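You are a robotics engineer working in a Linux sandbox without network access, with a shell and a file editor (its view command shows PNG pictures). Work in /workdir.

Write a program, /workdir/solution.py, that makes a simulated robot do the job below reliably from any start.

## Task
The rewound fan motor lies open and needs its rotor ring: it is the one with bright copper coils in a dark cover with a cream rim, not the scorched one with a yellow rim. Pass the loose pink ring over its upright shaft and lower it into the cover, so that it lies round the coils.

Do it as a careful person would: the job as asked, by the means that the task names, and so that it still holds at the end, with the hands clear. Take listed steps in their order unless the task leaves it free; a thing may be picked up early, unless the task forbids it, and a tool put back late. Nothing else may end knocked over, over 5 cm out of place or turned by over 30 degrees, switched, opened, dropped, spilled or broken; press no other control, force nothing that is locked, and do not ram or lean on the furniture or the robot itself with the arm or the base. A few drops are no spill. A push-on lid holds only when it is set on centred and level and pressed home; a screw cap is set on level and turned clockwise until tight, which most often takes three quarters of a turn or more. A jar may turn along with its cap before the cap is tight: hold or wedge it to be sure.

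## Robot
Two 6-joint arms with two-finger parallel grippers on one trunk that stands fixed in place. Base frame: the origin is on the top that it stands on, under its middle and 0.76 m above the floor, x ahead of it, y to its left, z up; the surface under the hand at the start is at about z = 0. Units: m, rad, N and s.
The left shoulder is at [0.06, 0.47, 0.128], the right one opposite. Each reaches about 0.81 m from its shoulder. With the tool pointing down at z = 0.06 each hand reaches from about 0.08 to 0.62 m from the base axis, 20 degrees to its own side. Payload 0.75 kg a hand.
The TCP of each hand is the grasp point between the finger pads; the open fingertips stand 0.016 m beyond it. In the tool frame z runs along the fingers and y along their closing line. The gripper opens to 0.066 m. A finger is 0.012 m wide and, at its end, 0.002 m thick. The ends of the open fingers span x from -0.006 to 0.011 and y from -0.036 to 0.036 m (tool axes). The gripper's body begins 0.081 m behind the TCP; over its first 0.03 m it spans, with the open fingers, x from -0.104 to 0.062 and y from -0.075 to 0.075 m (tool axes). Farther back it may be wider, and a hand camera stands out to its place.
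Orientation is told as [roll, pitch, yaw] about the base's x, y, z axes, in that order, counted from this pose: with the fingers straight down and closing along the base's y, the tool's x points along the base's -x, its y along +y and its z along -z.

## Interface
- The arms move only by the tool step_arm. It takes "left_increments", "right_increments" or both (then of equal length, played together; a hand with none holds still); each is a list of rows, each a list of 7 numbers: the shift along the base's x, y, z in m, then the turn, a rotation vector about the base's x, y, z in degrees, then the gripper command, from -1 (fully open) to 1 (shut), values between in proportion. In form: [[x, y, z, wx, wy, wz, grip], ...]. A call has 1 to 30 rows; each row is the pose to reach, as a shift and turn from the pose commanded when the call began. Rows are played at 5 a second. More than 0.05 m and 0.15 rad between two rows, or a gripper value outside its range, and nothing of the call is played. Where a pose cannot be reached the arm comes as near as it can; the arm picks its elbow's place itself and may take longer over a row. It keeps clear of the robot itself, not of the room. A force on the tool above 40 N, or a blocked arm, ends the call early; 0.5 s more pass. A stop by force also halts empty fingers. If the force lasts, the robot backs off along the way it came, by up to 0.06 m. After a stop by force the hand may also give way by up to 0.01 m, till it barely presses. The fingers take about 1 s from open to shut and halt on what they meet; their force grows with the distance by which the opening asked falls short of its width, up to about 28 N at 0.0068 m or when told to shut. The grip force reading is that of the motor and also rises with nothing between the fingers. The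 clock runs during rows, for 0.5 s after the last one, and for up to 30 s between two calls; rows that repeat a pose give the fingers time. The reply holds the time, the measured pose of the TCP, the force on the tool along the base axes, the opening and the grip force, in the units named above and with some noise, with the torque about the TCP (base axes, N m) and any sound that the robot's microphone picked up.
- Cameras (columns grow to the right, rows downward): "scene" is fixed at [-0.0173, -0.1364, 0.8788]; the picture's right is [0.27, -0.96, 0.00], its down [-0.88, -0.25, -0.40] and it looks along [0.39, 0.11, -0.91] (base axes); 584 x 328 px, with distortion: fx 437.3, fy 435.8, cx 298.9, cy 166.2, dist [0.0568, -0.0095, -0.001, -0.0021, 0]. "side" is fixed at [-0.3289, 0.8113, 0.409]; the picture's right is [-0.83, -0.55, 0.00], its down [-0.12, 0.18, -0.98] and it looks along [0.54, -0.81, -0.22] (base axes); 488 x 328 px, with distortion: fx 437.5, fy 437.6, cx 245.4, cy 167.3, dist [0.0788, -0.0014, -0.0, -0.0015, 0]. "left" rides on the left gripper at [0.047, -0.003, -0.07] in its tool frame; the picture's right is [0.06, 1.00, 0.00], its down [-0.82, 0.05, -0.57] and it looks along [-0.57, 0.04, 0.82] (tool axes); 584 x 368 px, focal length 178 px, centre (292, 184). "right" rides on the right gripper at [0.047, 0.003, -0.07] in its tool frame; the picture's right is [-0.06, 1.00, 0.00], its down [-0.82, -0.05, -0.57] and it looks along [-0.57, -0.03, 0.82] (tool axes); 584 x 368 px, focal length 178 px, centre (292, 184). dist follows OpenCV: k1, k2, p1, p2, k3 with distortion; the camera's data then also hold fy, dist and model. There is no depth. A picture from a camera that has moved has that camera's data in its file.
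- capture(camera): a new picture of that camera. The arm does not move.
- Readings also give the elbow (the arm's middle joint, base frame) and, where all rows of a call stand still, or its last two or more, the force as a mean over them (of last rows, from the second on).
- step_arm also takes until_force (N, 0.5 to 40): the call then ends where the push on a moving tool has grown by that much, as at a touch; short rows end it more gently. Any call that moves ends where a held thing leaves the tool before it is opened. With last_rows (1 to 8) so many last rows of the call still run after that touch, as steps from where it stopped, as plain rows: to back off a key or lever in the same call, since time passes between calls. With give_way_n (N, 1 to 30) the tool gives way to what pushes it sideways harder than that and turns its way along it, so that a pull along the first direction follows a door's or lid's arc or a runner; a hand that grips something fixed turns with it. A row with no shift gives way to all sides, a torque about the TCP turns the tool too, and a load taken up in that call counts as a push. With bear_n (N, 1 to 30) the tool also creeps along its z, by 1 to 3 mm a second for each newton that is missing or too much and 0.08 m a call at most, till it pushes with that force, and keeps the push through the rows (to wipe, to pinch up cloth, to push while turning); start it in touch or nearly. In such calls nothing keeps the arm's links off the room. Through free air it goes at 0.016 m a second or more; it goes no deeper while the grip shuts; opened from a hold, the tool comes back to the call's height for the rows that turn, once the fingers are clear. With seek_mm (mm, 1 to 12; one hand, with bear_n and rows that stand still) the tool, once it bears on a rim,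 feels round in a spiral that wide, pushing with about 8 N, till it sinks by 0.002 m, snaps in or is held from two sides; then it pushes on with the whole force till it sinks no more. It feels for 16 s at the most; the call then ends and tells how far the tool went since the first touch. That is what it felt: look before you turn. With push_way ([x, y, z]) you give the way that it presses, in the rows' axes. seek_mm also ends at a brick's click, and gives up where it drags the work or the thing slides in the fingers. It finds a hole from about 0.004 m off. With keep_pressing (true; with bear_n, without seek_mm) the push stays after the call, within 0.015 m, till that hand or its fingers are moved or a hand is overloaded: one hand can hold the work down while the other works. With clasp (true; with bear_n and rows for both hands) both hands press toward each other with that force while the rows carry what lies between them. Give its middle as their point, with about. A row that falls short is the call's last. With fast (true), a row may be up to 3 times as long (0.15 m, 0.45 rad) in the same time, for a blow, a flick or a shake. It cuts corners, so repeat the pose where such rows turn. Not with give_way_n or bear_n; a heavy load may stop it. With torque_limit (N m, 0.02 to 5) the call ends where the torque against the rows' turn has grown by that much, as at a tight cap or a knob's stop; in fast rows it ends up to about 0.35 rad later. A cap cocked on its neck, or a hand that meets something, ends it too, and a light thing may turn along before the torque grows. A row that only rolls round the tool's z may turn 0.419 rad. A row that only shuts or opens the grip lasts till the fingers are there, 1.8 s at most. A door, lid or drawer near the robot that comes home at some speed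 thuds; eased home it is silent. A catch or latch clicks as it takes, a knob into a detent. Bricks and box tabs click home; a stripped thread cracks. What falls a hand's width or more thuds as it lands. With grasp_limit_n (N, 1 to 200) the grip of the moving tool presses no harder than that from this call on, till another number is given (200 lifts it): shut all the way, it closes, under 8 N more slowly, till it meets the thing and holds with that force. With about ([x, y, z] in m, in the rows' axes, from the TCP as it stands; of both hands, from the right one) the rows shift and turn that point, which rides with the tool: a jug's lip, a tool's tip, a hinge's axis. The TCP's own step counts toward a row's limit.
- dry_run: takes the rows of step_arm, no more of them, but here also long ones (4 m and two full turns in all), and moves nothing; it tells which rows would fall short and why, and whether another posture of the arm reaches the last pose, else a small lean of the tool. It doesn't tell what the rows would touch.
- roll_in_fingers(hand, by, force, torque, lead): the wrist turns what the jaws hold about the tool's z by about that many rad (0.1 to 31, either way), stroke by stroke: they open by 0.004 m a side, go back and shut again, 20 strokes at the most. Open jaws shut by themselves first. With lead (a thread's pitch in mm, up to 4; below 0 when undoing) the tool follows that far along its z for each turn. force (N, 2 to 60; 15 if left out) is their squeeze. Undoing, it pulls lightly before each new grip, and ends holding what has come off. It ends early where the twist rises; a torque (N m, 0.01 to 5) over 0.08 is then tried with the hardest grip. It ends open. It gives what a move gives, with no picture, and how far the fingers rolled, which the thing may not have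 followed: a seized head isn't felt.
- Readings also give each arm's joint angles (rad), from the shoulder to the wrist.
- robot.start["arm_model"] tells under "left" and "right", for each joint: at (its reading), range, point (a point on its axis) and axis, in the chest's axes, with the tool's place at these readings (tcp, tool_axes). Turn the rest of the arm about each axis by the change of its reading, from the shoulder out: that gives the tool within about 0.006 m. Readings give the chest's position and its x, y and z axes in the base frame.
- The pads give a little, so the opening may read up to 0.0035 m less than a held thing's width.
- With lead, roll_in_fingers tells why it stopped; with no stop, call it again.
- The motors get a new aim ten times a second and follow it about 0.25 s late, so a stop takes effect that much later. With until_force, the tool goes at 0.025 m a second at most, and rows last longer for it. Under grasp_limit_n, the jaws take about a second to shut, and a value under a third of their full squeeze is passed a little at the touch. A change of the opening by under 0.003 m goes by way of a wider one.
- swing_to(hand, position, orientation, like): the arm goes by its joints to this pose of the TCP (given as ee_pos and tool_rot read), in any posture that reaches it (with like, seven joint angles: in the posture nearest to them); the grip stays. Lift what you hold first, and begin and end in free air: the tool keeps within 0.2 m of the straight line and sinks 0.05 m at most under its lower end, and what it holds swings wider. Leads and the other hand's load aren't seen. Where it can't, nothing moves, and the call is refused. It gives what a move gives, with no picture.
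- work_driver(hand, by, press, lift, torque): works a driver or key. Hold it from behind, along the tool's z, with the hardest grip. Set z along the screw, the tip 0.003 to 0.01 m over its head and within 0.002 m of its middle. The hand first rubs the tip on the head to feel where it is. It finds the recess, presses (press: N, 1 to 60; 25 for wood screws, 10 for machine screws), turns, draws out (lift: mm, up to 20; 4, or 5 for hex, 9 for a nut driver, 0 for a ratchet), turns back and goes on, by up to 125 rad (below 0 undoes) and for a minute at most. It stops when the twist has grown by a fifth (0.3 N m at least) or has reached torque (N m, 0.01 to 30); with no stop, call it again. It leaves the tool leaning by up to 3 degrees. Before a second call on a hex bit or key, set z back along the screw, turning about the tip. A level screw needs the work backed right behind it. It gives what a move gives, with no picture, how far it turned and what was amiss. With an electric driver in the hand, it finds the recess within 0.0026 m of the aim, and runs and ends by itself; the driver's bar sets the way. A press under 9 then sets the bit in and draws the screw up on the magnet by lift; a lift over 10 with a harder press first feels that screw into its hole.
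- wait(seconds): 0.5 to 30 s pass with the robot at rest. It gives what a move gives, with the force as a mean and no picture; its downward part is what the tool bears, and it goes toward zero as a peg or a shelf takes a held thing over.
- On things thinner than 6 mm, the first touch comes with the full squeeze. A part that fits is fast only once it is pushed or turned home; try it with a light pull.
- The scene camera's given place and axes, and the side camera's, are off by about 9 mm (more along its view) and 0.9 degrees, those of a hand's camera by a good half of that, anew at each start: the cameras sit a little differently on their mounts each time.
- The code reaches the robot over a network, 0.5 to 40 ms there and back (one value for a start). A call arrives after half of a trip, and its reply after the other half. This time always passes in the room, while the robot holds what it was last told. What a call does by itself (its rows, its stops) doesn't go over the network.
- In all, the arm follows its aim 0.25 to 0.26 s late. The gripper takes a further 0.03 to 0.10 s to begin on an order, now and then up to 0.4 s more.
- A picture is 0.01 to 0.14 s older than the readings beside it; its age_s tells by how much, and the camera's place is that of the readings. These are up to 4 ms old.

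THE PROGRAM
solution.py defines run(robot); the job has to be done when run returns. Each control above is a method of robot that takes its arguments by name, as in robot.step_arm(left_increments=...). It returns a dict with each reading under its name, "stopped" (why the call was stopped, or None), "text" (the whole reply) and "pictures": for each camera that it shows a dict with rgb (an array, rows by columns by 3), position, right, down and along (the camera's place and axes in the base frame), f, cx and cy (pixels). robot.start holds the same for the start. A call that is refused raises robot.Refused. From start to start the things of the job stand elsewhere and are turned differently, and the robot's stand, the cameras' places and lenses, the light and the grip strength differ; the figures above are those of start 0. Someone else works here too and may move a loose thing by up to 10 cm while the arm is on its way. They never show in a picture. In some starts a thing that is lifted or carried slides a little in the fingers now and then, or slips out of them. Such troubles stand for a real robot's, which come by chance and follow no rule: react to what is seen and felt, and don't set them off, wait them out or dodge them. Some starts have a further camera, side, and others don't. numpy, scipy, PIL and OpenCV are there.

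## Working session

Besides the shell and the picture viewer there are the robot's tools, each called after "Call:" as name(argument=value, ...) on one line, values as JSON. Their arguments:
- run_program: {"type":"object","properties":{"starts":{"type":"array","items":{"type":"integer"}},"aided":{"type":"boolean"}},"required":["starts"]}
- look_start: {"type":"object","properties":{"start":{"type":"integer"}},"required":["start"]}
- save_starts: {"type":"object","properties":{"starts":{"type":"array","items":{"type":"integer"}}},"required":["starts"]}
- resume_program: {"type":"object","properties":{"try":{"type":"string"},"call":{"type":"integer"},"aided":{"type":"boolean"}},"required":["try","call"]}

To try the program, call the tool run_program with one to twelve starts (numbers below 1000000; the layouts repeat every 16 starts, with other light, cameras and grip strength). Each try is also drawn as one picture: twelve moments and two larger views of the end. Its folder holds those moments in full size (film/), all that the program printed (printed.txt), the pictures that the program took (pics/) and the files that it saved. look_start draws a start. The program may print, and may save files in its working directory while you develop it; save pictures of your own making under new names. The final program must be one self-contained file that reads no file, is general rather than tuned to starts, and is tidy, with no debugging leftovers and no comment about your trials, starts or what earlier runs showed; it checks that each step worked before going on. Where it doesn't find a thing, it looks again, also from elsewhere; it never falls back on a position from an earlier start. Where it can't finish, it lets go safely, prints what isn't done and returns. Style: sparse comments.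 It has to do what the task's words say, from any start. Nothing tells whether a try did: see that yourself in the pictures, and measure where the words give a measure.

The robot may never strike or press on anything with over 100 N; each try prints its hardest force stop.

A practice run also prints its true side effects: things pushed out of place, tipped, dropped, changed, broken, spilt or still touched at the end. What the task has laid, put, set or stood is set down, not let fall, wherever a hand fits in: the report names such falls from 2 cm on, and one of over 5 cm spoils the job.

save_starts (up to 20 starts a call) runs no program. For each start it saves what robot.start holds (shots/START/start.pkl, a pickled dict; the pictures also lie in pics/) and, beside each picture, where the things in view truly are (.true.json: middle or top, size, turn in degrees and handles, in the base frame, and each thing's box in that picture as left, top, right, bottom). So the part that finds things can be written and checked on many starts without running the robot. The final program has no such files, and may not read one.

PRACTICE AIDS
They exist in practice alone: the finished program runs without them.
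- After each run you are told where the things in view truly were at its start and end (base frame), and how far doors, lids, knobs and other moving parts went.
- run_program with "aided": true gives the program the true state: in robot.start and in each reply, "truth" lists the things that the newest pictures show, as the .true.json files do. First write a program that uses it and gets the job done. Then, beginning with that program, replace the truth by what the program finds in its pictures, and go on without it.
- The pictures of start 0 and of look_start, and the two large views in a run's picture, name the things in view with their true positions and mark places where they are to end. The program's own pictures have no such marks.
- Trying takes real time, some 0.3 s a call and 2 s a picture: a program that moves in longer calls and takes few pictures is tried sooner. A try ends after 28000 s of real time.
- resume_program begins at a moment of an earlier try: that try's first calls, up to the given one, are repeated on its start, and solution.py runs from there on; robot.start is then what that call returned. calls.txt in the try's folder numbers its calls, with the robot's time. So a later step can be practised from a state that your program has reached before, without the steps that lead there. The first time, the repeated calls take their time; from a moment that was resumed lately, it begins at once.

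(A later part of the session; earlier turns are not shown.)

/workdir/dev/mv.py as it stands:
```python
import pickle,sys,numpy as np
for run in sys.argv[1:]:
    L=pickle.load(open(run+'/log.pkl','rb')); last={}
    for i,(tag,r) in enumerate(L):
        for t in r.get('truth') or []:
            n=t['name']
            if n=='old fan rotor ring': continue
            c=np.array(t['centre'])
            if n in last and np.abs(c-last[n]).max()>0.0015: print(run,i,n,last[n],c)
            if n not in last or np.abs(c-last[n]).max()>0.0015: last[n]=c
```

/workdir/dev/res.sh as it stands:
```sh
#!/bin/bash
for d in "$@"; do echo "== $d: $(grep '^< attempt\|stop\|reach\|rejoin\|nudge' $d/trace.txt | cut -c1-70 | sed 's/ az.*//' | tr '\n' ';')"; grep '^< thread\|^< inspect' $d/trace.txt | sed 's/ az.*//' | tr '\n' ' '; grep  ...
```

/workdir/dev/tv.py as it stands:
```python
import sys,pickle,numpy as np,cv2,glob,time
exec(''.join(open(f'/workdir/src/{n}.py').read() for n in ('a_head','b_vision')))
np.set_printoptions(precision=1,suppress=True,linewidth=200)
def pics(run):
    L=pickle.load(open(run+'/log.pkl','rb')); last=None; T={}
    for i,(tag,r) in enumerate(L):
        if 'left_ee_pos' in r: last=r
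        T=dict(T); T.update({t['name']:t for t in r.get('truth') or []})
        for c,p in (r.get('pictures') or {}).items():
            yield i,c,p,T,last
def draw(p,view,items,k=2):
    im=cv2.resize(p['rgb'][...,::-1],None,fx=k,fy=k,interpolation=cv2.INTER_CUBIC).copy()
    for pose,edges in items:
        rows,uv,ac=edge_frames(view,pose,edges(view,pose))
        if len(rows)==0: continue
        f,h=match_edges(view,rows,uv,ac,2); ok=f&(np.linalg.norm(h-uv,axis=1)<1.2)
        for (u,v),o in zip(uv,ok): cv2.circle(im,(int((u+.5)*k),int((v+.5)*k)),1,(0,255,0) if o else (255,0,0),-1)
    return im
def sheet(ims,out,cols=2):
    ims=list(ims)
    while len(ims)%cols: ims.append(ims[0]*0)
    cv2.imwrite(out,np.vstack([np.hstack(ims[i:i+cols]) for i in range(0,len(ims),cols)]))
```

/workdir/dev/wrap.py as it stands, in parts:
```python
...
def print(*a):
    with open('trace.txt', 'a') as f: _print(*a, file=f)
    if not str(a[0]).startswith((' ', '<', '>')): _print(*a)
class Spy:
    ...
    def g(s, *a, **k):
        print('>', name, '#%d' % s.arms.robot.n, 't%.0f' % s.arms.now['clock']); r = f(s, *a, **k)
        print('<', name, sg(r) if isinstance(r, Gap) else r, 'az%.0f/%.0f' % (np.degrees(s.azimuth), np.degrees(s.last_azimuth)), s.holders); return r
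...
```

```bash
cd /workdir; dev/res.sh runs/030*; sed -n '/< thread/,$p' runs/030_start74/trace.txt | cut -c1-118 | head -48
```

```text
== runs/030_start51: < attempt None;
< thread [0.6 1.9 181.4 l-0.5,-3.4] < inspect [1.3 -1.8 20.2 l-0.2,0.3] T[   2   -1  35 t1]
== runs/030_start61: < attempt None;
< thread [1.1 1.0 178.2 l0.6,-1.3] < inspect [-0.3 0.3 20.1 l-0.0,0.1] T[   0    0  36 t0]
== runs/030_start74: < attempt the ring could not be grasped;< attempt None;
< thread [-6.0 -3.8 178.8 l0.3,-2.3] < inspect [1.2 -2.2 19.9 l-0.3,0.6] T[  -3    0  27 t3]
< thread [-6.0 -3.8 178.8 l0.3,-2.3] az80/80 ['left', 'right']
> lower #77 t104
  #79 l T[  -4    3 106 t10] [-2.9 4.2 105.9 l-1.5,-10.1] r0.61/305 m0.90/209 z148 o13.7 F[2 2 2]
  #80 r T[  -4    2 106 t10] [-3.3 4.6 106.3 l-1.5,-9.6] r0.57/198 m0.83/205 z124 o9.3 F[11 21  4]
  #82 l T[  -1    1  73 t0] [-0.7 0.7 72.7 l-0.1,-0.0] r0.59/284 m0.91/203 z103 o11.5 F[2 0 4]
  #83 r T[  -1    1  72 t0] [-0.9 1.6 72.2 l-0.3,-0.0] r0.61/308 m0.82/184 z105 o10.9 F[ 8 15  2]
  #85 l T[  -1    0  57 t0] [-0.4 0.1 57.2 l-0.3,-0.2] r0.64/310 m0.89/151 z88 o11.4 F[2 1 3]
  #86 r T[  -1    0  57 t0] [-0.7 0.1 57.0 l-0.2,-0.1] r0.57/288 m0.79/112 z89 o10.9 F[ 9 17  0]
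  #88 l T[   0    0  55 t1] [0.2 -0.5 55.2 l-0.3,0.5] r0.63/302 m0.84/144 z85 o11.3 F[3 1 5]
  #89 r T[   0    0  55 t1] [-0.5 -0.7 55.1 l-0.0,0.9] r0.60/306 m0.72/70 z88 o11.0 F[ 7 13  0]
  #91 l T[   0    0  32 t4] [0.4 0.3 28.7 l0.1,0.8] r0.39/135 m0.77/30 z58 o10.8 F[ 2  3 15]
  #92 l T[   0   -1  32 t4] [1.6 0.2 29.8 l-0.6,1.5] r0.34/160 m0.64/25 z58 o10.8 F[ 2  3 15]
  #93 r T[   0   -1  31 t3] [4.7 -5.5 38.7 l-7.7,7.5] r0.32/174 m0.58/33 z70 o12.0 F[1 3 4]
  #95 l T[   0   -1  31 t3] [1.2 -0.2 31.0 l-0.2,2.5] r0.43/201 m0.74/28 z58 o10.8 F[10 -4 13]
  #96 r T[   0    0  31 t3] [4.7 -4.8 37.5 l-8.0,6.8] r0.33/182 m0.56/31 z68 o11.7 F[-4 -9  3]
  #98 l T[  -3    1  27 t3] [-3.6 3.1 28.2 l-0.2,2.3] r0.49/228 m0.89/34 z54 o10.8 F[ 5 -3  4]
  #99 r T[  -3    0  27 t3] [-0.6 -2.1 33.4 l-7.2,7.0] r0.33/178 m0.48/31 z64 o11.9 F[ -9 -17  -2]
< lower None az80/80 ['left', 'right']
> inspect #102 t150
  #105 l T[   1   -2  20 t0] [1.2 -2.2 19.9 l-0.3,0.6] r0.61/186 m0.92/111 m0.92/114 z164 o19.7 F[12 -9  2]
  #106 r T[   1   -2  20 t0] [1.1 -1.9 21.0 l-0.3,0.4] r0.52/156 m0.77/95 m0.77/95 z160 o19.9 F[ 7 14  0]
< inspect [1.2 -2.2 19.9 l-0.3,0.6] az80/80 []
< attempt None az80/80 []
Done: the ring lies in the cover, round the coils.
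```

```bash
cd /workdir; sed -n '1,/< thread/p' runs/030_start74/trace.txt | cut -c1-118 | head -32; python dev/mv.py runs/030_start74 2>&1 | tail -8; python - <<'EOF'
exec(open('/workdir/dev/tv.py').read())
prev=None
for i,c,p,T,last in pics('runs/030_start74'):
    if 'rewound fan bottom cover' in T:
        m=T['rewound fan bottom cover']['centre'][:2]
        if m!=prev: print(i,m,end='; '); prev=m
EOF
```

```text
> attempt #0 t0
> survey #0 t0
motor-like at 0.33 0.11 rewound False
motor-like at 0.61 -0.37 rewound False
motor-like at 0.61 -0.37 rewound False
  #17 r T[-136 -221   0 t0] [-130.9 -220.6 6.1 l0.3,-2.9] r0.77/158 m0.83/182 z230 o65.8 F[ 4 10  8]
< survey True az90/80 []
> grasp #17 t22
  #21 l T[-134 -222   0 t0] [-136.5 -219.3 3.7 l1.4,0.7] r0.73/312 m0.82/77 z107 o44.1 F[ 2 -3  5]
  #22 r T[ -56 -259   0 t0] [-131.1 -220.0 -0.8 l0.7,-4.1] r0.01/4 m0.43/68 z103 o44.1 F[-2 -9 -2]
< grasp False az75/80 []
< attempt the ring could not be grasped az75/80 []
> attempt #24 t34
> survey #24 t34
  #34 r T[ -56 -259   0 t0] [-49.4 -259.2 2.9 l0.5,0.3] r0.78/220 m0.29/83 m0.79/240 m0.78/239 z230 o44.1 F[-13 -25 -1
< survey True az75/80 []
> tow #34 t45
  #38 r T[ -56 -259   0 t0] [-48.5 -252.0 -8.0 l1.5,-1.4] r0.76/188 m0.79/126 z132 o0.1 F[-1 -2 -2]
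  #41 r T[ -56 -259   0 t0] [-48.3 -252.7 -8.7 l0.8,-1.4] r0.74/251 m0.87/53 z75 o0.1 F[2 2 4]
< tow True az75/80 []
> grasp #49 t66
  #55 l T[-136 -178   0 t0] [-135.4 -188.7 -1.3 l1.0,0.2] r0.76/333 m0.00/0 z104 o44.1 F[ 1 -3  5]
  #56 r T[-136 -178   0 t0] [-129.9 -171.6 -5.4 l-0.3,-1.0] r0.79/335 m0.00/0 z102 o44.2 F[ -6 -11  -3]
  #59 l T[-136 -178   0 t0] [-133.6 -188.5 -1.6 l0.7,0.1] r0.77/447 m0.00/0 z62 o44.1 F[ 1 -3  5]
  #60 r T[-136 -178   0 t0] [-130.2 -171.3 -6.3 l0.0,-1.2] r0.77/425 m0.00/0 z62 o44.2 F[2 0 6]
  #64 l T[-136 -178   0 t0] [-132.1 -188.3 -2.1 l0.6,0.3] r0.62/305 m0.00/0 z23 o44.1 F[ 1 -2  5]
  #65 r T[-136 -178   0 t0] [-130.7 -172.1 -6.8 l0.1,-1.2] r0.60/297 m0.00/0 z23 o43.8 F[-1 -1  5]
< grasp True az105/80 ['left', 'right']
> thread #66 t87
  #67 l T[-135 -178   0 t0] [-131.1 -188.2 -2.5 l0.6,0.4] r0.59/267 m0.00/0 z19 o13.5 F[ 0  3 10]
  #68 r T[-135 -178   0 t0] [-130.1 -172.0 -6.7 l0.2,-1.2] r0.67/316 m0.00/0 z20 o14.1 F[ 2 -5 10]
  #70 l T[-129 -161  69 t2] [-126.8 -172.4 65.5 l-0.0,2.2] r0.60/223 m0.00/0 z86 o10.8 F[  2  -3 -14]
runs/030_start74 97 rewound fan bottom cover [0.34  0.12  0.018] [0.338 0.121 0.018]
runs/030_start74 97 rewound fan stator [0.34  0.12  0.077] [0.338 0.121 0.077]
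runs/030_start74 100 rewound fan bottom cover [0.338 0.121 0.018] [0.339 0.124 0.018]
runs/030_start74 100 rewound fan stator [0.338 0.121 0.077] [0.339 0.124 0.077]
runs/030_start74 101 rewound fan bottom cover [0.339 0.124 0.018] [0.33  0.132 0.025]
runs/030_start74 101 rewound fan stator [0.339 0.124 0.077] [0.331 0.122 0.083]
runs/030_start74 102 rewound fan bottom cover [0.33  0.132 0.025] [0.332 0.134 0.018]
runs/030_start74 102 rewound fan stator [0.331 0.122 0.083] [0.332 0.134 0.078]
0 [0.34, 0.12]; 98 [0.338, 0.121]; 99 [0.338, 0.122]; 105 [0.332, 0.134]; 
```

```bash
cd /workdir; cat > dev/rel.py <<'EOF'
import pickle,sys,numpy as np,re
from scipy.spatial.transform import Rotation
for run in sys.argv[1:]:
    L=pickle.load(open(run+'/log.pkl','rb')); tr=open(run+'/trace.txt').read().split('\n')
    k=[i for i,l in enumerate(tr) if l.startswith('< lower')]
    if not k: continue
    n=int([l for l in tr[:k[0]] if l.startswith('  #')][-1].split()[0][1:]); T={}; out=[]
    for i,(tag,r) in enumerate(L):
        T.update({t['name']:t for t in r.get('truth') or []})
        if n<=i<=n+3:
            m=np.array(T['rewound fan bottom cover']['centre']); g=T['old fan rotor ring']
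            if i==n: m0=m
            if i==n+1 or i==n+2: out.append('z%d,%d o%.0f,%.0f Fz%d,%d ring%d t%d m%s'%(r['left_ee_pos'][2]*1e3,r['right_ee_pos'][2]*1e3,r['left_opening']*1e3,r['right_opening']*1e3,r['left_ft_force'][2],r['right_ft_force'][2],g['centre'][2]*1e3-12,g['tilt'],((m-m0)*1e3).round().astype(int).tolist()))
    print(run[5:].replace('_start','_').ljust(7),' | '.join(out))
EOF
python dev/rel.py runs/020* runs/029* runs/030*; python dev/mv.py runs/029_start45 | grep cover | cut -c17-
```

```text
020_0   z51,56 o20,20 Fz4,1 ring20 t0 m[1, 1, 0] | z81,85 o20,20 Fz-7,-7 ring20 t0 m[1, 1, 0]
020_10  z58,65 o20,20 Fz0,6 ring20 t0 m[0, 1, 0] | z96,98 o20,20 Fz-8,-6 ring20 t0 m[0, 1, 0]
020_11  z49,60 o20,20 Fz2,2 ring20 t0 m[2, 1, 0] | z83,92 o20,20 Fz-8,-8 ring20 t0 m[2, 1, 0]
020_12  z53,57 o18,19 Fz20,12 ring20 t0 m[-1, -1, 0] | z74,81 o19,20 Fz-9,-8 ring20 t0 m[-4, -1, 0]
020_3   z54,57 o20,20 Fz4,4 ring20 t0 m[0, 0, 0] | z90,90 o20,20 Fz-8,-6 ring20 t0 m[0, 0, 0]
020_4   z56,56 o20,19 Fz0,-1 ring20 t0 m[1, -1, 0] | z85,85 o20,20 Fz-6,-8 ring20 t0 m[1, -1, 0]
020_7   z56,56 o20,21 Fz8,0 ring20 t0 m[0, -1, 0] | z85,86 o20,21 Fz-9,-7 ring20 t0 m[0, -1, 0]
020_9   z53,53 o20,20 Fz6,0 ring20 t0 m[1, 0, 0] | z87,80 o20,20 Fz-8,-8 ring20 t0 m[1, 0, 0]
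029_24  z55,60 o20,20 Fz10,-2 ring20 t0 m[0, 1, 0] | z88,103 o20,20 Fz-7,-6 ring20 t0 m[0, 1, 0]
029_40  z54,55 o20,21 Fz6,3 ring20 t0 m[0, 0, 0] | z87,96 o20,20 Fz-8,-7 ring20 t0 m[0, 0, 0]
029_45  z58,59 o20,20 Fz11,9 ring27 t6 m[-1, 1, 0] | z85,83 o20,20 Fz-8,-7 ring27 t6 m[-2, 1, 0]
029_46  z57,57 o20,20 Fz0,0 ring20 t0 m[0, -1, 0] | z87,87 o20,20 Fz-8,-8 ring20 t0 m[0, -1, 0]
029_47  z58,56 o19,20 Fz9,8 ring20 t0 m[0, -1, 0] | z87,80 o20,20 Fz-7,-8 ring20 t0 m[0, -1, 0]
029_8   z55,55 o20,21 Fz4,0 ring20 t0 m[0, 0, 0] | z89,108 o19,21 Fz-8,-6 ring20 t0 m[0, 0, 0]
030_51  z55,59 o19,19 Fz4,7 ring20 t0 m[0, 0, 0] | z90,87 o20,20 Fz-8,-8 ring20 t0 m[0, 0, 0]
030_61  z58,59 o20,19 Fz13,9 ring20 t0 m[1, 0, 0] | z87,86 o21,20 Fz-8,-8 ring20 t0 m[1, 0, 0]
030_74  z53,63 o12,20 Fz0,0 ring23 t1 m[1, 2, 0] | z72,99 o12,20 Fz-23,-7 ring33 t6 m[-8, 10, 7]
 85 rewound fan bottom cover [0.34  0.07  0.018] [0.338 0.07  0.018]
 105 rewound fan bottom cover [0.338 0.07  0.018] [0.334 0.061 0.018]
```

```bash
cd /workdir; cat build.sh; wc -l src/*; cat src/a_head.py; cat src/c_arms.py
```

```text
#!/bin/bash
cd /workdir; cat src/a_head.py src/b_vision.py src/c_arms.py src/d_job.py > solution.py
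[ "$1" = dev ] && cat dev/wrap.py >> solution.py
python -m py_compile solution.py && wc -l solution.py
   47 src/a_head.py
  304 src/b_vision.py
  111 src/c_arms.py
  448 src/d_job.py
  910 total
"""Carry the pink rotor ring over the rewound motor's shaft with both hands and lower it round the coils."""
from contextlib import suppress
from functools import partial
from itertools import product

import cv2
import numpy as np
from scipy.optimize import least_squares
from scipy.spatial.transform import Rotation

RING_IN, RING_MID, RING_OUT, RING_H = 0.070, 0.075, 0.081, 0.0245
# Radius and height of the circles that show on the ring, from its top face.
TOP_IN, TOP_OUT = (0.0701, 0.0), (0.0794, 0.0)
LIP_IN, LIP_OUT = (0.0697, -0.0046), (0.0808, -0.0041)
FOOT_TOP, FOOT_END = (0.0694, -0.0202), (0.071, -0.0248)
COVER_R, WELL_R = 0.0967, 0.0814
SEAT_Z, FLANGE_Z, SHAFT_Z = 0.02, 0.036, 0.15
UP = np.array([0.0, 0.0, 1.0])

HANDS = ('left', 'right')
DOWN = np.diag([-1.0, 1.0, -1.0])
FINGERTIP, WRIST, REACH, FULL_REACH = 0.016, 0.2, 0.58, 0.596
# Boxes round the fingers and the body, in the tool's frame.
GRIPPER = (((-0.01, -0.025, -0.04), (0.012, 0.025, 0.016)), ((-0.03, -0.05, -0.081), (0.06, 0.05, -0.04)),
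           ((-0.104, -0.075, -0.2), (0.062, 0.075, -0.081)))
LEAN, DEPTH, AZIMUTHS = np.radians(15), 0.017, np.radians(np.arange(60, 126, 5))
TRAVEL_Z, CROSSING_Z, TOW_Z, LOWEST_TCP, BERTH = 0.2, 0.172, 0.027, 0.055, 0.225
ATTEMPTS = 8
# How far a disc may lie from where it is expected.
LOOSE = np.array([0.02, 0.02, 0.015, 0.07, 0.07])
HELD = np.array([0.008, 0.008, 0.012, 0.1, 0.1])
SWUNG = np.array([0.012, 0.012, 0.025, 0.3, 0.3])
NEAR = np.array([0.008, 0.008, 0.006, 0.04, 0.04])


def unit(v):
    return v / max(np.linalg.norm(v), 1e-9)


def flat(v):
    return np.array([v[0], v[1], 0.0])


def heading(angle):
    return np.array([np.cos(angle), np.sin(angle), 0.0])




def spin(vector):
    return Rotation.from_rotvec(vector).as_matrix()


def grip_for(opening):
    return float(np.clip(1 - opening / 0.033, -1, 1))


def outward(hand, azimuth):
    """The way from the ring's middle to a hand; the right hand is opposite the left one."""
    return heading(azimuth if hand == 'left' else azimuth - np.pi)


def grip_pose(hand, ring, azimuth, lean, depth):
    """The tool astride the ring's wall, leaning outward."""
    out = outward(hand, azimuth)
    rotation = spin(lean * np.cross(UP, out)) @ spin((azimuth - np.pi / 2) * UP) @ DOWN
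    wall = on_disc(ring, RING_MID, -depth / 2, np.arctan2(out[1:2], out[0]))[0]
    return wall + (depth / 2 / np.cos(lean) - FINGERTIP) * rotation[:, 2], rotation


def shaft_gap(pose, motor):
    """The distance from the gripper's fingers and body to the motor's shaft."""
    shaft = np.array([[motor[0], motor[1], z] for z in np.linspace(0.05, SHAFT_Z, 11)])
    local = (shaft - pose[0]) @ pose[1]
    return min(np.linalg.norm(local - np.clip(local, low, high), axis=1).min() for low, high in GRIPPER) - 0.008


class Arms:
    """Keeps the newest readings and moves the hands by what these fall short of a goal."""

    def __init__(self, robot):
        self.robot, self.now = robot, robot.start
        self.grip = dict.fromkeys(HANDS, -1.0)
        self.shoulder = {hand: np.add(self.now['chest position'], self.now['arm_model'][hand]['point'][1])
                         for hand in HANDS}

    def position(self, hand):
        return np.array(self.now[f'{hand}_ee_pos'])

    def rotation(self, hand):
        return Rotation.from_euler('xyz', self.now[f'{hand}_tool_rot']).as_matrix() @ DOWN

    def holds(self, hand):
        return self.grip[hand] == 1 and 0.005 < self.now[f'{hand}_opening'] < 0.028

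    def view(self, camera):
        return View(self.robot.capture(camera=camera)['pictures'][camera], self.now.get(f'{camera}_opening'))

    def stretch(self, hand, pose):
        """How far the wrist would lie beyond the arm's easy reach."""
        return np.linalg.norm(pose[0] - WRIST * pose[1][:, 2] - self.shoulder[hand]) - REACH

    def pull_in(self, hand, pose):
        """The level shift that brings a pose within reach."""
        arm = pose[0] - WRIST * pose[1][:, 2] - self.shoulder[hand]
        excess = np.linalg.norm(flat(arm)) - np.sqrt(max(FULL_REACH ** 2 - arm[2] ** 2, 0))
        return -max(excess, 0) * unit(flat(arm))

    def play(self, paths):
        """Play rows of (shift, turn) for each hand; False if they were cut short."""
        self.now = self.robot.step_arm(**{
            f'{hand}_increments': [[float(v) for v in (*shift, *np.degrees(turn), self.grip[hand])]
                                   for shift, turn in rows] for hand, rows in paths.items()})
        return not self.now['stopped'] and not any('out of reach' in key for key in self.now)

    def shift(self, moves, step):
        longest = max(np.linalg.norm(shift) for shift, _ in moves.values())
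        widest = max(np.linalg.norm(turn) for _, turn in moves.values())
        count = int(np.clip(np.ceil(max(longest / step, widest / 0.12)), 1, 30))
        return self.play({hand: [(shift * k / count, turn * k / count) for k in range(1, count + 1)]
                          for hand, (shift, turn) in moves.items()})

    def go(self, poses, step=0.035, passes=1):
        for k in range(passes):
            moves = {}
            for hand, (position, rotation) in poses.items():
                goal = position + self.pull_in(hand, (position, rotation))
                moves[hand] = goal - self.position(hand), Rotation.from_matrix(rotation @ self.rotation(hand).T).as_rotvec()
            if k and max(np.linalg.norm(shift) for shift, _ in moves.values()) < 0.002:
                break
            if not self.shift(moves, step):
                return False
        return True

    def set_grip(self, hands, opening):
        self.grip.update(dict.fromkeys(hands, grip_for(opening)))
        self.play({hand: [(np.zeros(3), np.zeros(3))] * 4 for hand in hands})

    def rise(self, hands, height=TRAVEL_Z):
        low = {hand: self.position(hand) for hand in hands if self.position(hand)[2] < height - 0.015}
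        if low:
            self.go({hand: (flat(p) + min(height, p[2] + 0.05) * UP, self.rotation(hand)) for hand, p in low.items()}, 0.015)
            self.go({hand: (flat(p) + height * UP, self.rotation(hand)) for hand, p in low.items()})

    def travel(self, poses):
        """Up, across above everything on the bench, and down to the poses."""
        far = [hand for hand in poses if np.linalg.norm(flat(poses[hand][0] - self.position(hand))) > 0.03]
        if far:
            self.rise(far)
            if not self.go({hand: (flat(poses[hand][0]) + max(poses[hand][0][2], TRAVEL_Z) * UP, poses[hand][1]) for hand in far}):
                return False
        return self.go(poses, 0.025, passes=2)

    def park(self, hands=HANDS):
        poses = {hand: (np.array([0.24, 0.68 * self.shoulder[hand][1], 0.27]), DOWN) for hand in hands}
        poses = {hand: pose for hand, pose in poses.items() if np.linalg.norm(pose[0] - self.position(hand)) > 0.03}
        if poses:
            self.travel(poses)
```

```bash
cd /workdir; cat src/d_job.py
```

```text
class Gap:
    """Where the ring is against the motor: its lower face's offset and height, and its lean."""

    def __init__(self, offset, height, lean):
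        self.offset, self.height, self.lean = offset, height, lean
        self.distance = np.linalg.norm(offset)
        self.slant = RING_MID * np.linalg.norm(lean)

    @classmethod
    def between(cls, ring, motor):
        axis = normal(motor)
        foot = ring[:3] - RING_H * normal(ring) - motor[:3]
        return cls(flat(foot - (foot @ axis) * axis), foot @ axis + FLANGE_Z, flat(normal(ring) - axis))

    @classmethod
    def mean(cls, gaps, weights):
        return cls(*(np.average([getattr(gap, name) for gap in gaps], 0, weights)
                     for name in ('offset', 'height', 'lean')))

    def round_shaft(self):
        return self.distance < (RING_MID if self.height + self.slant < SHAFT_Z else 0.05)

    def ring(self, motor):
        axis = unit(normal(motor) + self.lean)
        return disc_pose(motor[:3] + self.offset + (self.height - FLANGE_Z) * normal(motor) + RING_H * axis, axis)

    def seated(self):
        return self.distance < 0.005 and self.height + self.slant < SEAT_Z + 0.006

    def cocked(self):
        """Down in the cover on one side, still on its ledge on the other."""
        return self.distance < 0.007 and self.height - self.slant < SEAT_Z + 0.008 and self.slant > 0.003


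class Tracker:
    """What one hand's camera knows of the ring and the motor; its errors are its own."""

    def __init__(self, arms, hand, ring, motor):
        self.arms, self.hand = arms, hand
        self.ring, self.motor = ring, motor
        self.motor_spread, self.seen_from = LOOSE, arms.position(hand)
        self.in_hand, self.motor_seen, self.motor_points, self.height_error = None, False, 0, 0.0

    def pose(self):
        return self.arms.position(self.hand), self.arms.rotation(self.hand)

    def take(self):
        position, rotation = self.pose()
        self.in_hand = (self.ring[:3] - position) @ rotation, normal(self.ring) @ rotation

    def follow(self):
        position, rotation = self.pose()
        self.ring = disc_pose(position + rotation @ self.in_hand[0], rotation @ self.in_hand[1])

    def look(self, spread, sunk=False):
        """Fit both in a new picture; True if the ring was where it could be expected."""
        view = self.arms.view(self.hand)
        fit = locate_ring(view, self.ring, spread)
        if is_ring(fit):
            self.ring = fit.pose
        moved = np.linalg.norm(self.pose()[0] - self.seen_from)
        allowed = np.minimum(self.motor_spread + np.array([0.003, 0.003, 0.001, 0.006, 0.006])
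                             + moved * np.array([0.08, 0.08, 0.05, 0.15, 0.15]), LOOSE)
        motor = locate_motor(view, self.motor, allowed, self.ring)
        if sunk:
            seat = Gap(np.zeros(3), SEAT_Z + 0.005, np.zeros(3)).ring(motor.pose if is_motor(motor) else self.motor)
            face = locate(view, face_score, face_edges, seat, HELD)
            if face.support > max(fit.support, 0.5):
                fit, self.ring = face, face.pose
                motor = locate_motor(view, self.motor, allowed, self.ring)
        if not is_motor(motor) and self.pose()[0][2] > 0.12:
            elsewhere = find_motor(view, LOOSE)
            if elsewhere is not None and np.linalg.norm(elsewhere[:2] - self.motor[:2]) < 0.15:
                motor = locate_motor(view, elsewhere, LOOSE, self.ring)
        self.motor_seen, self.motor_points = is_motor(motor), motor.count
        if self.motor_seen:
            self.motor, self.seen_from = motor.pose, self.pose()[0]
            self.motor_spread = 2 * np.sqrt(np.diag(np.linalg.inv(motor.info)))
        return is_ring(fit)

    def gap(self):
        return Gap.between(self.ring, self.motor)


class Job:
    def __init__(self, robot):
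        self.arms = Arms(robot)
        self.ring = self.motor = self.eyes = None
        self.azimuth = self.last_azimuth = np.pi / 2
        self.lean = dict.fromkeys(HANDS, LEAN)
        self.holders = []
        self.resting, self.nudges = None, 0

    # Finding things

    def views(self):
        yield self.arms.view('scene'), np.array([0.012, 0.012, 0.003, 0.03, 0.03])
        for hand in HANDS:
            yield self.arms.view(hand), LOOSE
        for x, y in ((0.3, 0.12), (0.4, 0.3), (0.2, 0.55), (0.12, 0.2)):
            for hand, side in zip(HANDS, (1, -1)):
                self.arms.travel({hand: (np.array([x, side * y, 0.27]), DOWN)})
                yield self.arms.view(hand), LOOSE
                self.arms.park([hand])

    def note(self, ring, motor):
        self.ring, self.motor = ring, np.array([motor[0], motor[1], FLANGE_Z, 0, 0])
        self.eyes = {hand: Tracker(self.arms, hand, self.ring, self.motor) for hand in HANDS}

    def survey(self):
        """Find both things, then check them from close above."""
        self.arms.park()
        ring = motor = None
        for view, spread in self.views():
            ring = find_ring(view, spread) if ring is None else ring
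            motor = find_motor(view, spread) if motor is None else motor
            if ring is not None and motor is not None:
                break
        else:
            return False
        self.note(ring, motor)
        hand = self.nearest_hands()[0]
        way = flat(ring - motor)
        spot = flat(motor) + min(0.5, 0.1 / max(np.linalg.norm(way), 0.1)) * way + [0.04, 0, 0.23]
        self.arms.travel({hand: (spot, DOWN)})
        eye = self.eyes[hand]
        eye.look(LOOSE)
        if eye.motor_seen:
            self.note(eye.ring, eye.motor)
        self.plan_end()
        return True

    def nearest_hands(self):
        return HANDS if self.ring[1] > self.motor[1] else HANDS[::-1]

    # Planning the grips

    def stretch(self, centre, height, azimuth, hands=HANDS):
        ring = np.array([centre[0], centre[1], height + RING_H, 0, 0])
        return max(self.arms.stretch(hand, grip_pose(hand, ring, azimuth, self.lean[hand], DEPTH)) for hand in hands)

    def plan_end(self):
        """The line of the hands, and their lean, with which both reach over the motor."""
        self.lean = dict.fromkeys(HANDS, LEAN)
        self.last_azimuth = min(AZIMUTHS, key=lambda a: max(self.stretch(self.motor, 0.07, a), -0.02) + 0.01 * abs(a - np.pi / 2))
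        for hand in HANDS:
            while self.stretch(self.motor, 0.07, self.last_azimuth, [hand]) > 0 and self.lean[hand] < 1.4 * LEAN:
                self.lean[hand] += 0.02

    def plan_grip(self, ring, hands):
        """The line along which these hands can take the ring clear of the shaft, or None."""
        costs = {}
        for azimuth in AZIMUTHS:
            poses = {hand: grip_pose(hand, ring, azimuth, self.lean[hand], DEPTH) for hand in hands}
            room = min(shaft_gap(pose, self.motor) for pose in poses.values())
            stretch = max(self.arms.stretch(hand, (p + 0.06 * UP, r)) for hand, (p, r) in poses.items())
            if room > 0.01 and stretch < 0.005:
                costs[azimuth] = 0.02 * abs(azimuth - self.last_azimuth) - min(room, 0.05) + max(stretch, -0.02)
        return min(costs, key=costs.get) if costs else None

    # Sliding the ring to where both hands reach it

    def staging(self):
        spots = [self.motor[:3] + BERTH * heading(angle) for angle in np.radians([-125, 125])]
        spots = [np.array([*spot[:2], RING_H, 0, 0]) for spot in spots]
        return min(spots, key=lambda spot: np.linalg.norm(spot[:2] - self.ring[:2]))

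    def needs_tow(self):
        gap = Gap.between(self.ring, self.motor)
        return gap.distance < BERTH - 0.03 or np.linalg.norm(self.staging()[:2] - self.ring[:2]) > 0.04

    def tow_path(self, ring):
        """Places of a fingertip inside the ring that draw it round the motor to the staging spot."""
        start, goal, axis = flat(ring), flat(self.staging()), flat(self.motor)
        line = np.linspace(start, goal, max(int(np.linalg.norm(goal - start) / 0.03), 1) + 1)[1:]
        line = [start] + [axis + max(np.linalg.norm(p - axis), BERTH - 0.01) * unit(p - axis) for p in line]
        if np.linalg.norm(start - axis) < BERTH - 0.04:
            line.insert(1, axis + (BERTH - 0.02) * unit(start - axis))
        ways = [unit(b - a) for a, b in zip(line, line[1:])]
        return [start + 0.035 * ways[0]] + [p + 0.064 * way for p, way in zip(line[1:], ways)]

    def tow(self):
        arms = self.arms
        path = self.tow_path(self.ring)
        entry = path[0]
        hand = min(self.nearest_hands(), key=lambda h: max(0, *(arms.stretch(h, (p + 0.06 * UP, DOWN)) for p in path)))
        yaws = [spin(yaw * UP) @ DOWN for yaw in np.radians([0, 30, -30, 60, -60])]
        rotation = max(yaws, key=lambda r: min(shaft_gap((entry + TOW_Z * UP, r), self.motor), 0.04))
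        eye = self.eyes[hand]
        arms.grip[hand] = 1.0
        for height in (0.13, 0.075):
            if not arms.travel({hand: (entry + height * UP, rotation)}) or not eye.look(LOOSE):
                return False
            entry = self.tow_path(eye.ring)[0]
        path = self.tow_path(eye.ring)
        for point in (entry + 0.055 * UP, *(p + TOW_Z * UP for p in path)):
            if not arms.go({hand: (point, rotation)}, 0.012):
                return False
        arms.shift({hand: (0.025 * unit(flat(self.staging()) - path[-1]), np.zeros(3))}, 0.015)
        arms.rise([hand], 0.11)
        self.ring = self.staging()
        for eye in self.eyes.values():
            eye.ring = self.ring
        return True

    # Taking hold

    def astride(self, hands, above):
        poses = {}
        for hand in hands:
            eye = self.eyes[hand]
            position, rotation = grip_pose(hand, eye.ring, self.azimuth, self.lean[hand], DEPTH)
            # On the bench the ring's height is known, which shows how far this camera errs.
            if not self.holders and eye.ring[2] < RING_H + 0.022 and tilt(eye.ring) < 8 and eye.gap().distance > 0.15:
                level = grip_pose(hand, np.array([0, 0, RING_H, 0, 0]), self.azimuth, self.lean[hand], DEPTH)[0]
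                eye.height_error = position[2] - level[2]
            poses[hand] = position + (above - eye.height_error) * UP, rotation
        return poses

    def grasp(self, hands, heights):
        """Steer these hands astride the wall by their own cameras and shut them."""
        arms = self.arms
        arms.grip.update(dict.fromkeys(hands, grip_for(0.044)))
        for above, spread in zip(heights, (LOOSE, NEAR)):
            arms.travel(self.astride(hands, above))
            if not all([self.eyes[hand].look(spread) for hand in hands]):
                return False
        arms.go(self.astride(hands, heights[-1] - 0.005), 0.02)
        arms.go(self.astride(hands, 0.0), 0.01, passes=2)
        if not all([self.eyes[hand].look(NEAR) for hand in hands]):
            return False
        if any(np.linalg.norm(p - arms.position(hand)) > 0.012 for hand, (p, _) in self.astride(hands, 0.0).items()):
            return False
        arms.set_grip(hands, 0.0)
        for hand in hands:
            self.eyes[hand].take()
        self.holders += [hand for hand in hands if arms.holds(hand)]
        return all(arms.holds(hand) for hand in hands)

    def pick(self):
        for hands in (HANDS, *([hand] for hand in self.nearest_hands())):
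            azimuth = self.plan_grip(self.ring, hands)
            if azimuth is not None:
                self.azimuth = azimuth
                self.arms.park([hand for hand in HANDS if hand not in hands])
                return self.grasp(hands, (0.085, 0.04))
        return False

    def rejoin(self, gap, hand):
        """Bring a hand that lost the ring back to it, or else out of the way."""
        eye = self.eyes[hand]
        eye.ring = gap.ring(eye.motor)
        pose = self.astride([hand], 0.0)[hand]
        fits = self.arms.stretch(hand, (pose[0] + 0.03 * UP, pose[1])) < 0.01 and shaft_gap(pose, self.motor) > 0.005
        if fits and self.grasp([hand], (0.035,)):
            return True
        self.arms.set_grip([hand], 0.044)
        self.arms.rise([hand], self.arms.position(hand)[2] + 0.06)
        self.arms.park([hand])
        return False

    # Moving the held ring

    def measure(self):
        """The held ring against the motor, or None once no hand holds it."""
        self.holders = [hand for hand in self.holders if self.arms.holds(hand)]
        gaps, weights = [], []
        for hand in self.holders:
            eye = self.eyes[hand]
            eye.follow()
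            seen = eye.look(HELD) or eye.look(SWUNG)
            eye.take()
            if eye.motor_seen and np.linalg.norm(eye.motor[:2] - self.motor[:2]) > 0.035:
                self.motor = np.array([*eye.motor[:2], FLANGE_Z, 0, 0])
                self.plan_end()
            gaps.append(eye.gap())
            weights.append((1.0 if seen else 0.02) * (1.0 if eye.motor_seen else 0.05))
        return Gap.mean(gaps, weights) if gaps else None

    def steer(self, gap, offset, height, turn=0.0, level=1.0):
        """Move the holding hands as one body that ends level, at this offset and height, as far as they reach."""
        arms = self.arms
        centre = np.mean([self.eyes[hand].ring[:3] for hand in self.holders], 0) - RING_H * UP
        righting = level * np.cross(gap.lean, UP)
        line = heading(self.azimuth)
        wrist = righting if len(self.holders) == 1 else (righting @ line) * line
        shift = offset - gap.offset + (height - gap.height) * UP

        def pose(hand, share):
            arm = spin(share * turn * UP) @ spin(share * righting) @ (arms.position(hand) - centre)
            return centre + arm + share * shift, spin(share * turn * UP) @ spin(share * wrist) @ arms.rotation(hand)

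        for hand in self.holders:
            shift = shift + arms.pull_in(hand, pose(hand, 1.0))
        sweep = max(np.linalg.norm(pose(hand, 1.0)[0] - arms.position(hand)) for hand in self.holders)
        count = int(np.clip(np.ceil(max(sweep / 0.01, abs(turn) / 0.06, np.linalg.norm(wrist) / 0.06)), 2, 30))
        paths = {hand: [(p - arms.position(hand), Rotation.from_matrix(r @ arms.rotation(hand).T).as_rotvec())
                        for p, r in (pose(hand, k / count) for k in range(1, count + 1))] for hand in self.holders}
        if arms.play(paths):
            self.azimuth += turn
        return self.measure()

    def move(self, gap, offset, height, turn=0.0, level=1.0):
        """Steer, and win back a hand from which the ring slipped on the way."""
        holding = list(self.holders)
        gap = self.steer(gap, offset, height, turn, level)
        lost = [hand for hand in holding if hand not in self.holders]
        if gap is not None and lost and gap.height > 0.05:
            self.arms.set_grip(lost, 0.044)
            self.rejoin(gap, lost[0])
            gap = self.measure()
        return gap

    def thread(self):
        """Carry the ring up beside the shaft and across it."""
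        gap = self.measure()
        for _ in range(10):
            if gap is None or gap.round_shaft():
                break
            way = unit(gap.offset)
            if gap.height - gap.slant > SHAFT_Z + 0.008:
                gap = self.move(gap, np.zeros(3), CROSSING_Z, self.last_azimuth - self.azimuth)
            elif gap.distance < 0.11:
                gap = self.move(gap, gap.offset, CROSSING_Z + 0.003)
            elif gap.height < 0.06:
                gap = self.move(gap, way * max(gap.distance - 0.02, 0.2), 0.09)
            else:
                gap = self.move(gap, way * 0.125, CROSSING_Z + 0.003, (self.last_azimuth - self.azimuth) / 2)
        return gap

    def lower(self, gap):
        """Centre the ring on the way down and ease it into the groove round the coils."""
        centre = np.zeros(3)
        if gap.height < 0.06:
            gap = self.move(gap, gap.offset, 0.07)
        for _ in range(12):
            if gap is None or gap.height < 0.046 or gap.height < 0.057 and gap.distance < 0.0012:
                break
            floor = 0.054 if gap.distance < 0.008 else 0.07
            height = max(floor, 0.025 + 0.45 * gap.height) if gap.height > floor + 0.003 else gap.height - 0.0015
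            gap = self.move(gap, centre, height)
        if gap is not None:
            room = np.mean([self.arms.position(hand)[2] for hand in self.holders]) - LOWEST_TCP
            gap = self.move(gap, centre, np.clip(gap.height - room, 0.024, 0.036))
        for _ in range(4):
            if gap is None or gap.height + gap.slant < FLANGE_Z + 0.003 or gap.distance < 0.0012:
                break
            gap = self.move(gap, centre, gap.height - 0.001, level=0.0)

    def set_down(self, gap):
        """Lay a ring that could not be brought over the shaft back on the bench."""
        spot = flat(self.staging() - self.motor)
        for offset, height in ((gap.offset, CROSSING_Z), (spot, CROSSING_Z), (spot, 0.03), (spot, 0.0)):
            if gap is not None:
                gap = self.steer(gap, offset, height)

    def put(self, gap):
        """Put the held ring into the cover if it is over the shaft, else on the bench, and let go."""
        in_sight = any(self.eyes[hand].motor_seen for hand in self.holders)
        threaded = gap is not None and gap.round_shaft() and (in_sight or gap.height < SHAFT_Z)
        if threaded:
            self.lower(gap)
        elif gap is not None:
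            self.set_down(gap)
        if self.holders:
            self.arms.set_grip(self.holders, 0.02)
        self.holders = []
        self.arms.rise(HANDS, 0.14)
        return threaded

    def fetch(self):
        """Pick the ring up and put it in; returns what went wrong, if anything."""
        picked = self.pick()
        if self.put(self.thread() if picked else None):
            return None
        return 'the ring was not brought over the shaft' if picked else 'the ring could not be grasped'

    # Checking the result

    def inspect(self):
        """Look down from both sides; how the ring lies about the shaft, or None if it isn't seen there."""
        above = np.array([self.motor[0], self.motor[1], 0.165, 0, 0])
        self.arms.travel({hand: grip_pose(hand, above, self.last_azimuth, self.lean[hand], DEPTH) for hand in HANDS})
        eyes = [eye for eye in self.eyes.values()
                if eye.look(LOOSE, sunk=True) and eye.motor_seen and eye.gap().round_shaft()]
        return max(eyes, key=lambda eye: eye.motor_points).gap() if eyes else None

    def nudge(self, gap):
        """Push the high side of a cocked ring inward with shut fingers, so that it leaves the ledge."""
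        arms = self.arms

        def merit(choice):
            hand, azimuth = choice
            beyond = arms.stretch(hand, grip_pose(hand, self.ring + [0, 0, 0.03, 0, 0], azimuth, LEAN, DEPTH))
            return -outward(hand, azimuth) @ unit(gap.lean) - 0.15 * abs(azimuth - np.pi / 2) - 30 * max(beyond + 0.02, 0)

        hand, azimuth = max(product(HANDS, np.radians(np.arange(20, 161, 10))), key=merit)
        eye = self.eyes[hand]

        def beside(out, above):
            position, rotation = grip_pose(hand, gap.ring(eye.motor), azimuth, LEAN, 0.01)
            return {hand: (position + out * outward(hand, azimuth) + above * UP, rotation)}

        arms.park([other for other in HANDS if other != hand])
        arms.grip[hand] = 1.0
        if arms.travel(beside(0.005, 0.065)):
            eye.look(LOOSE, sunk=True)
            if arms.go(beside(0.026, 0.02), 0.015) and arms.go(beside(0.026, 0.0), 0.008, passes=2):
                arms.go(beside(0.002 - 0.003 * min(self.nudges, 3), 0.0), 0.003, passes=2)
                arms.go(beside(0.026, 0.005), 0.008)
        arms.rise([hand], 0.14)
        self.nudges += 1

    def attempt(self):
        """One go at what is left to do; returns what is amiss, or None once the ring is seen in its seat."""
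        gap, self.resting, trouble = self.resting, None, None
        if gap is not None:
            self.ring = gap.ring(self.motor)
            trouble = self.nudge(gap) if gap.cocked() else self.fetch()
        elif not self.survey():
            trouble = 'the ring or the rewound motor was not found'
        elif not Gap.between(self.ring, self.motor).round_shaft():
            towed = not self.needs_tow() or self.tow()
            trouble = self.fetch() if towed else 'the ring could not be slid within reach of both hands'
        if trouble is not None:
            return trouble
        self.resting = self.inspect()
        if self.resting is None:
            return 'the ring could not be made out on the motor'
        return None if self.resting.seated() else 'the ring is over the shaft but not down in the cover'


def run(robot):
    job = Job(robot)
    for _ in range(ATTEMPTS):
        try:
            trouble = job.attempt()
        except robot.Refused as refusal:
            trouble = f'a move was refused ({refusal})'
            with suppress(robot.Refused):
                job.put(job.measure())
        if trouble is None:
            break
    with suppress(robot.Refused):
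        job.arms.park()
    print('Done: the ring lies in the cover, round the coils.' if trouble is None else f'Not done: {trouble}.')
```

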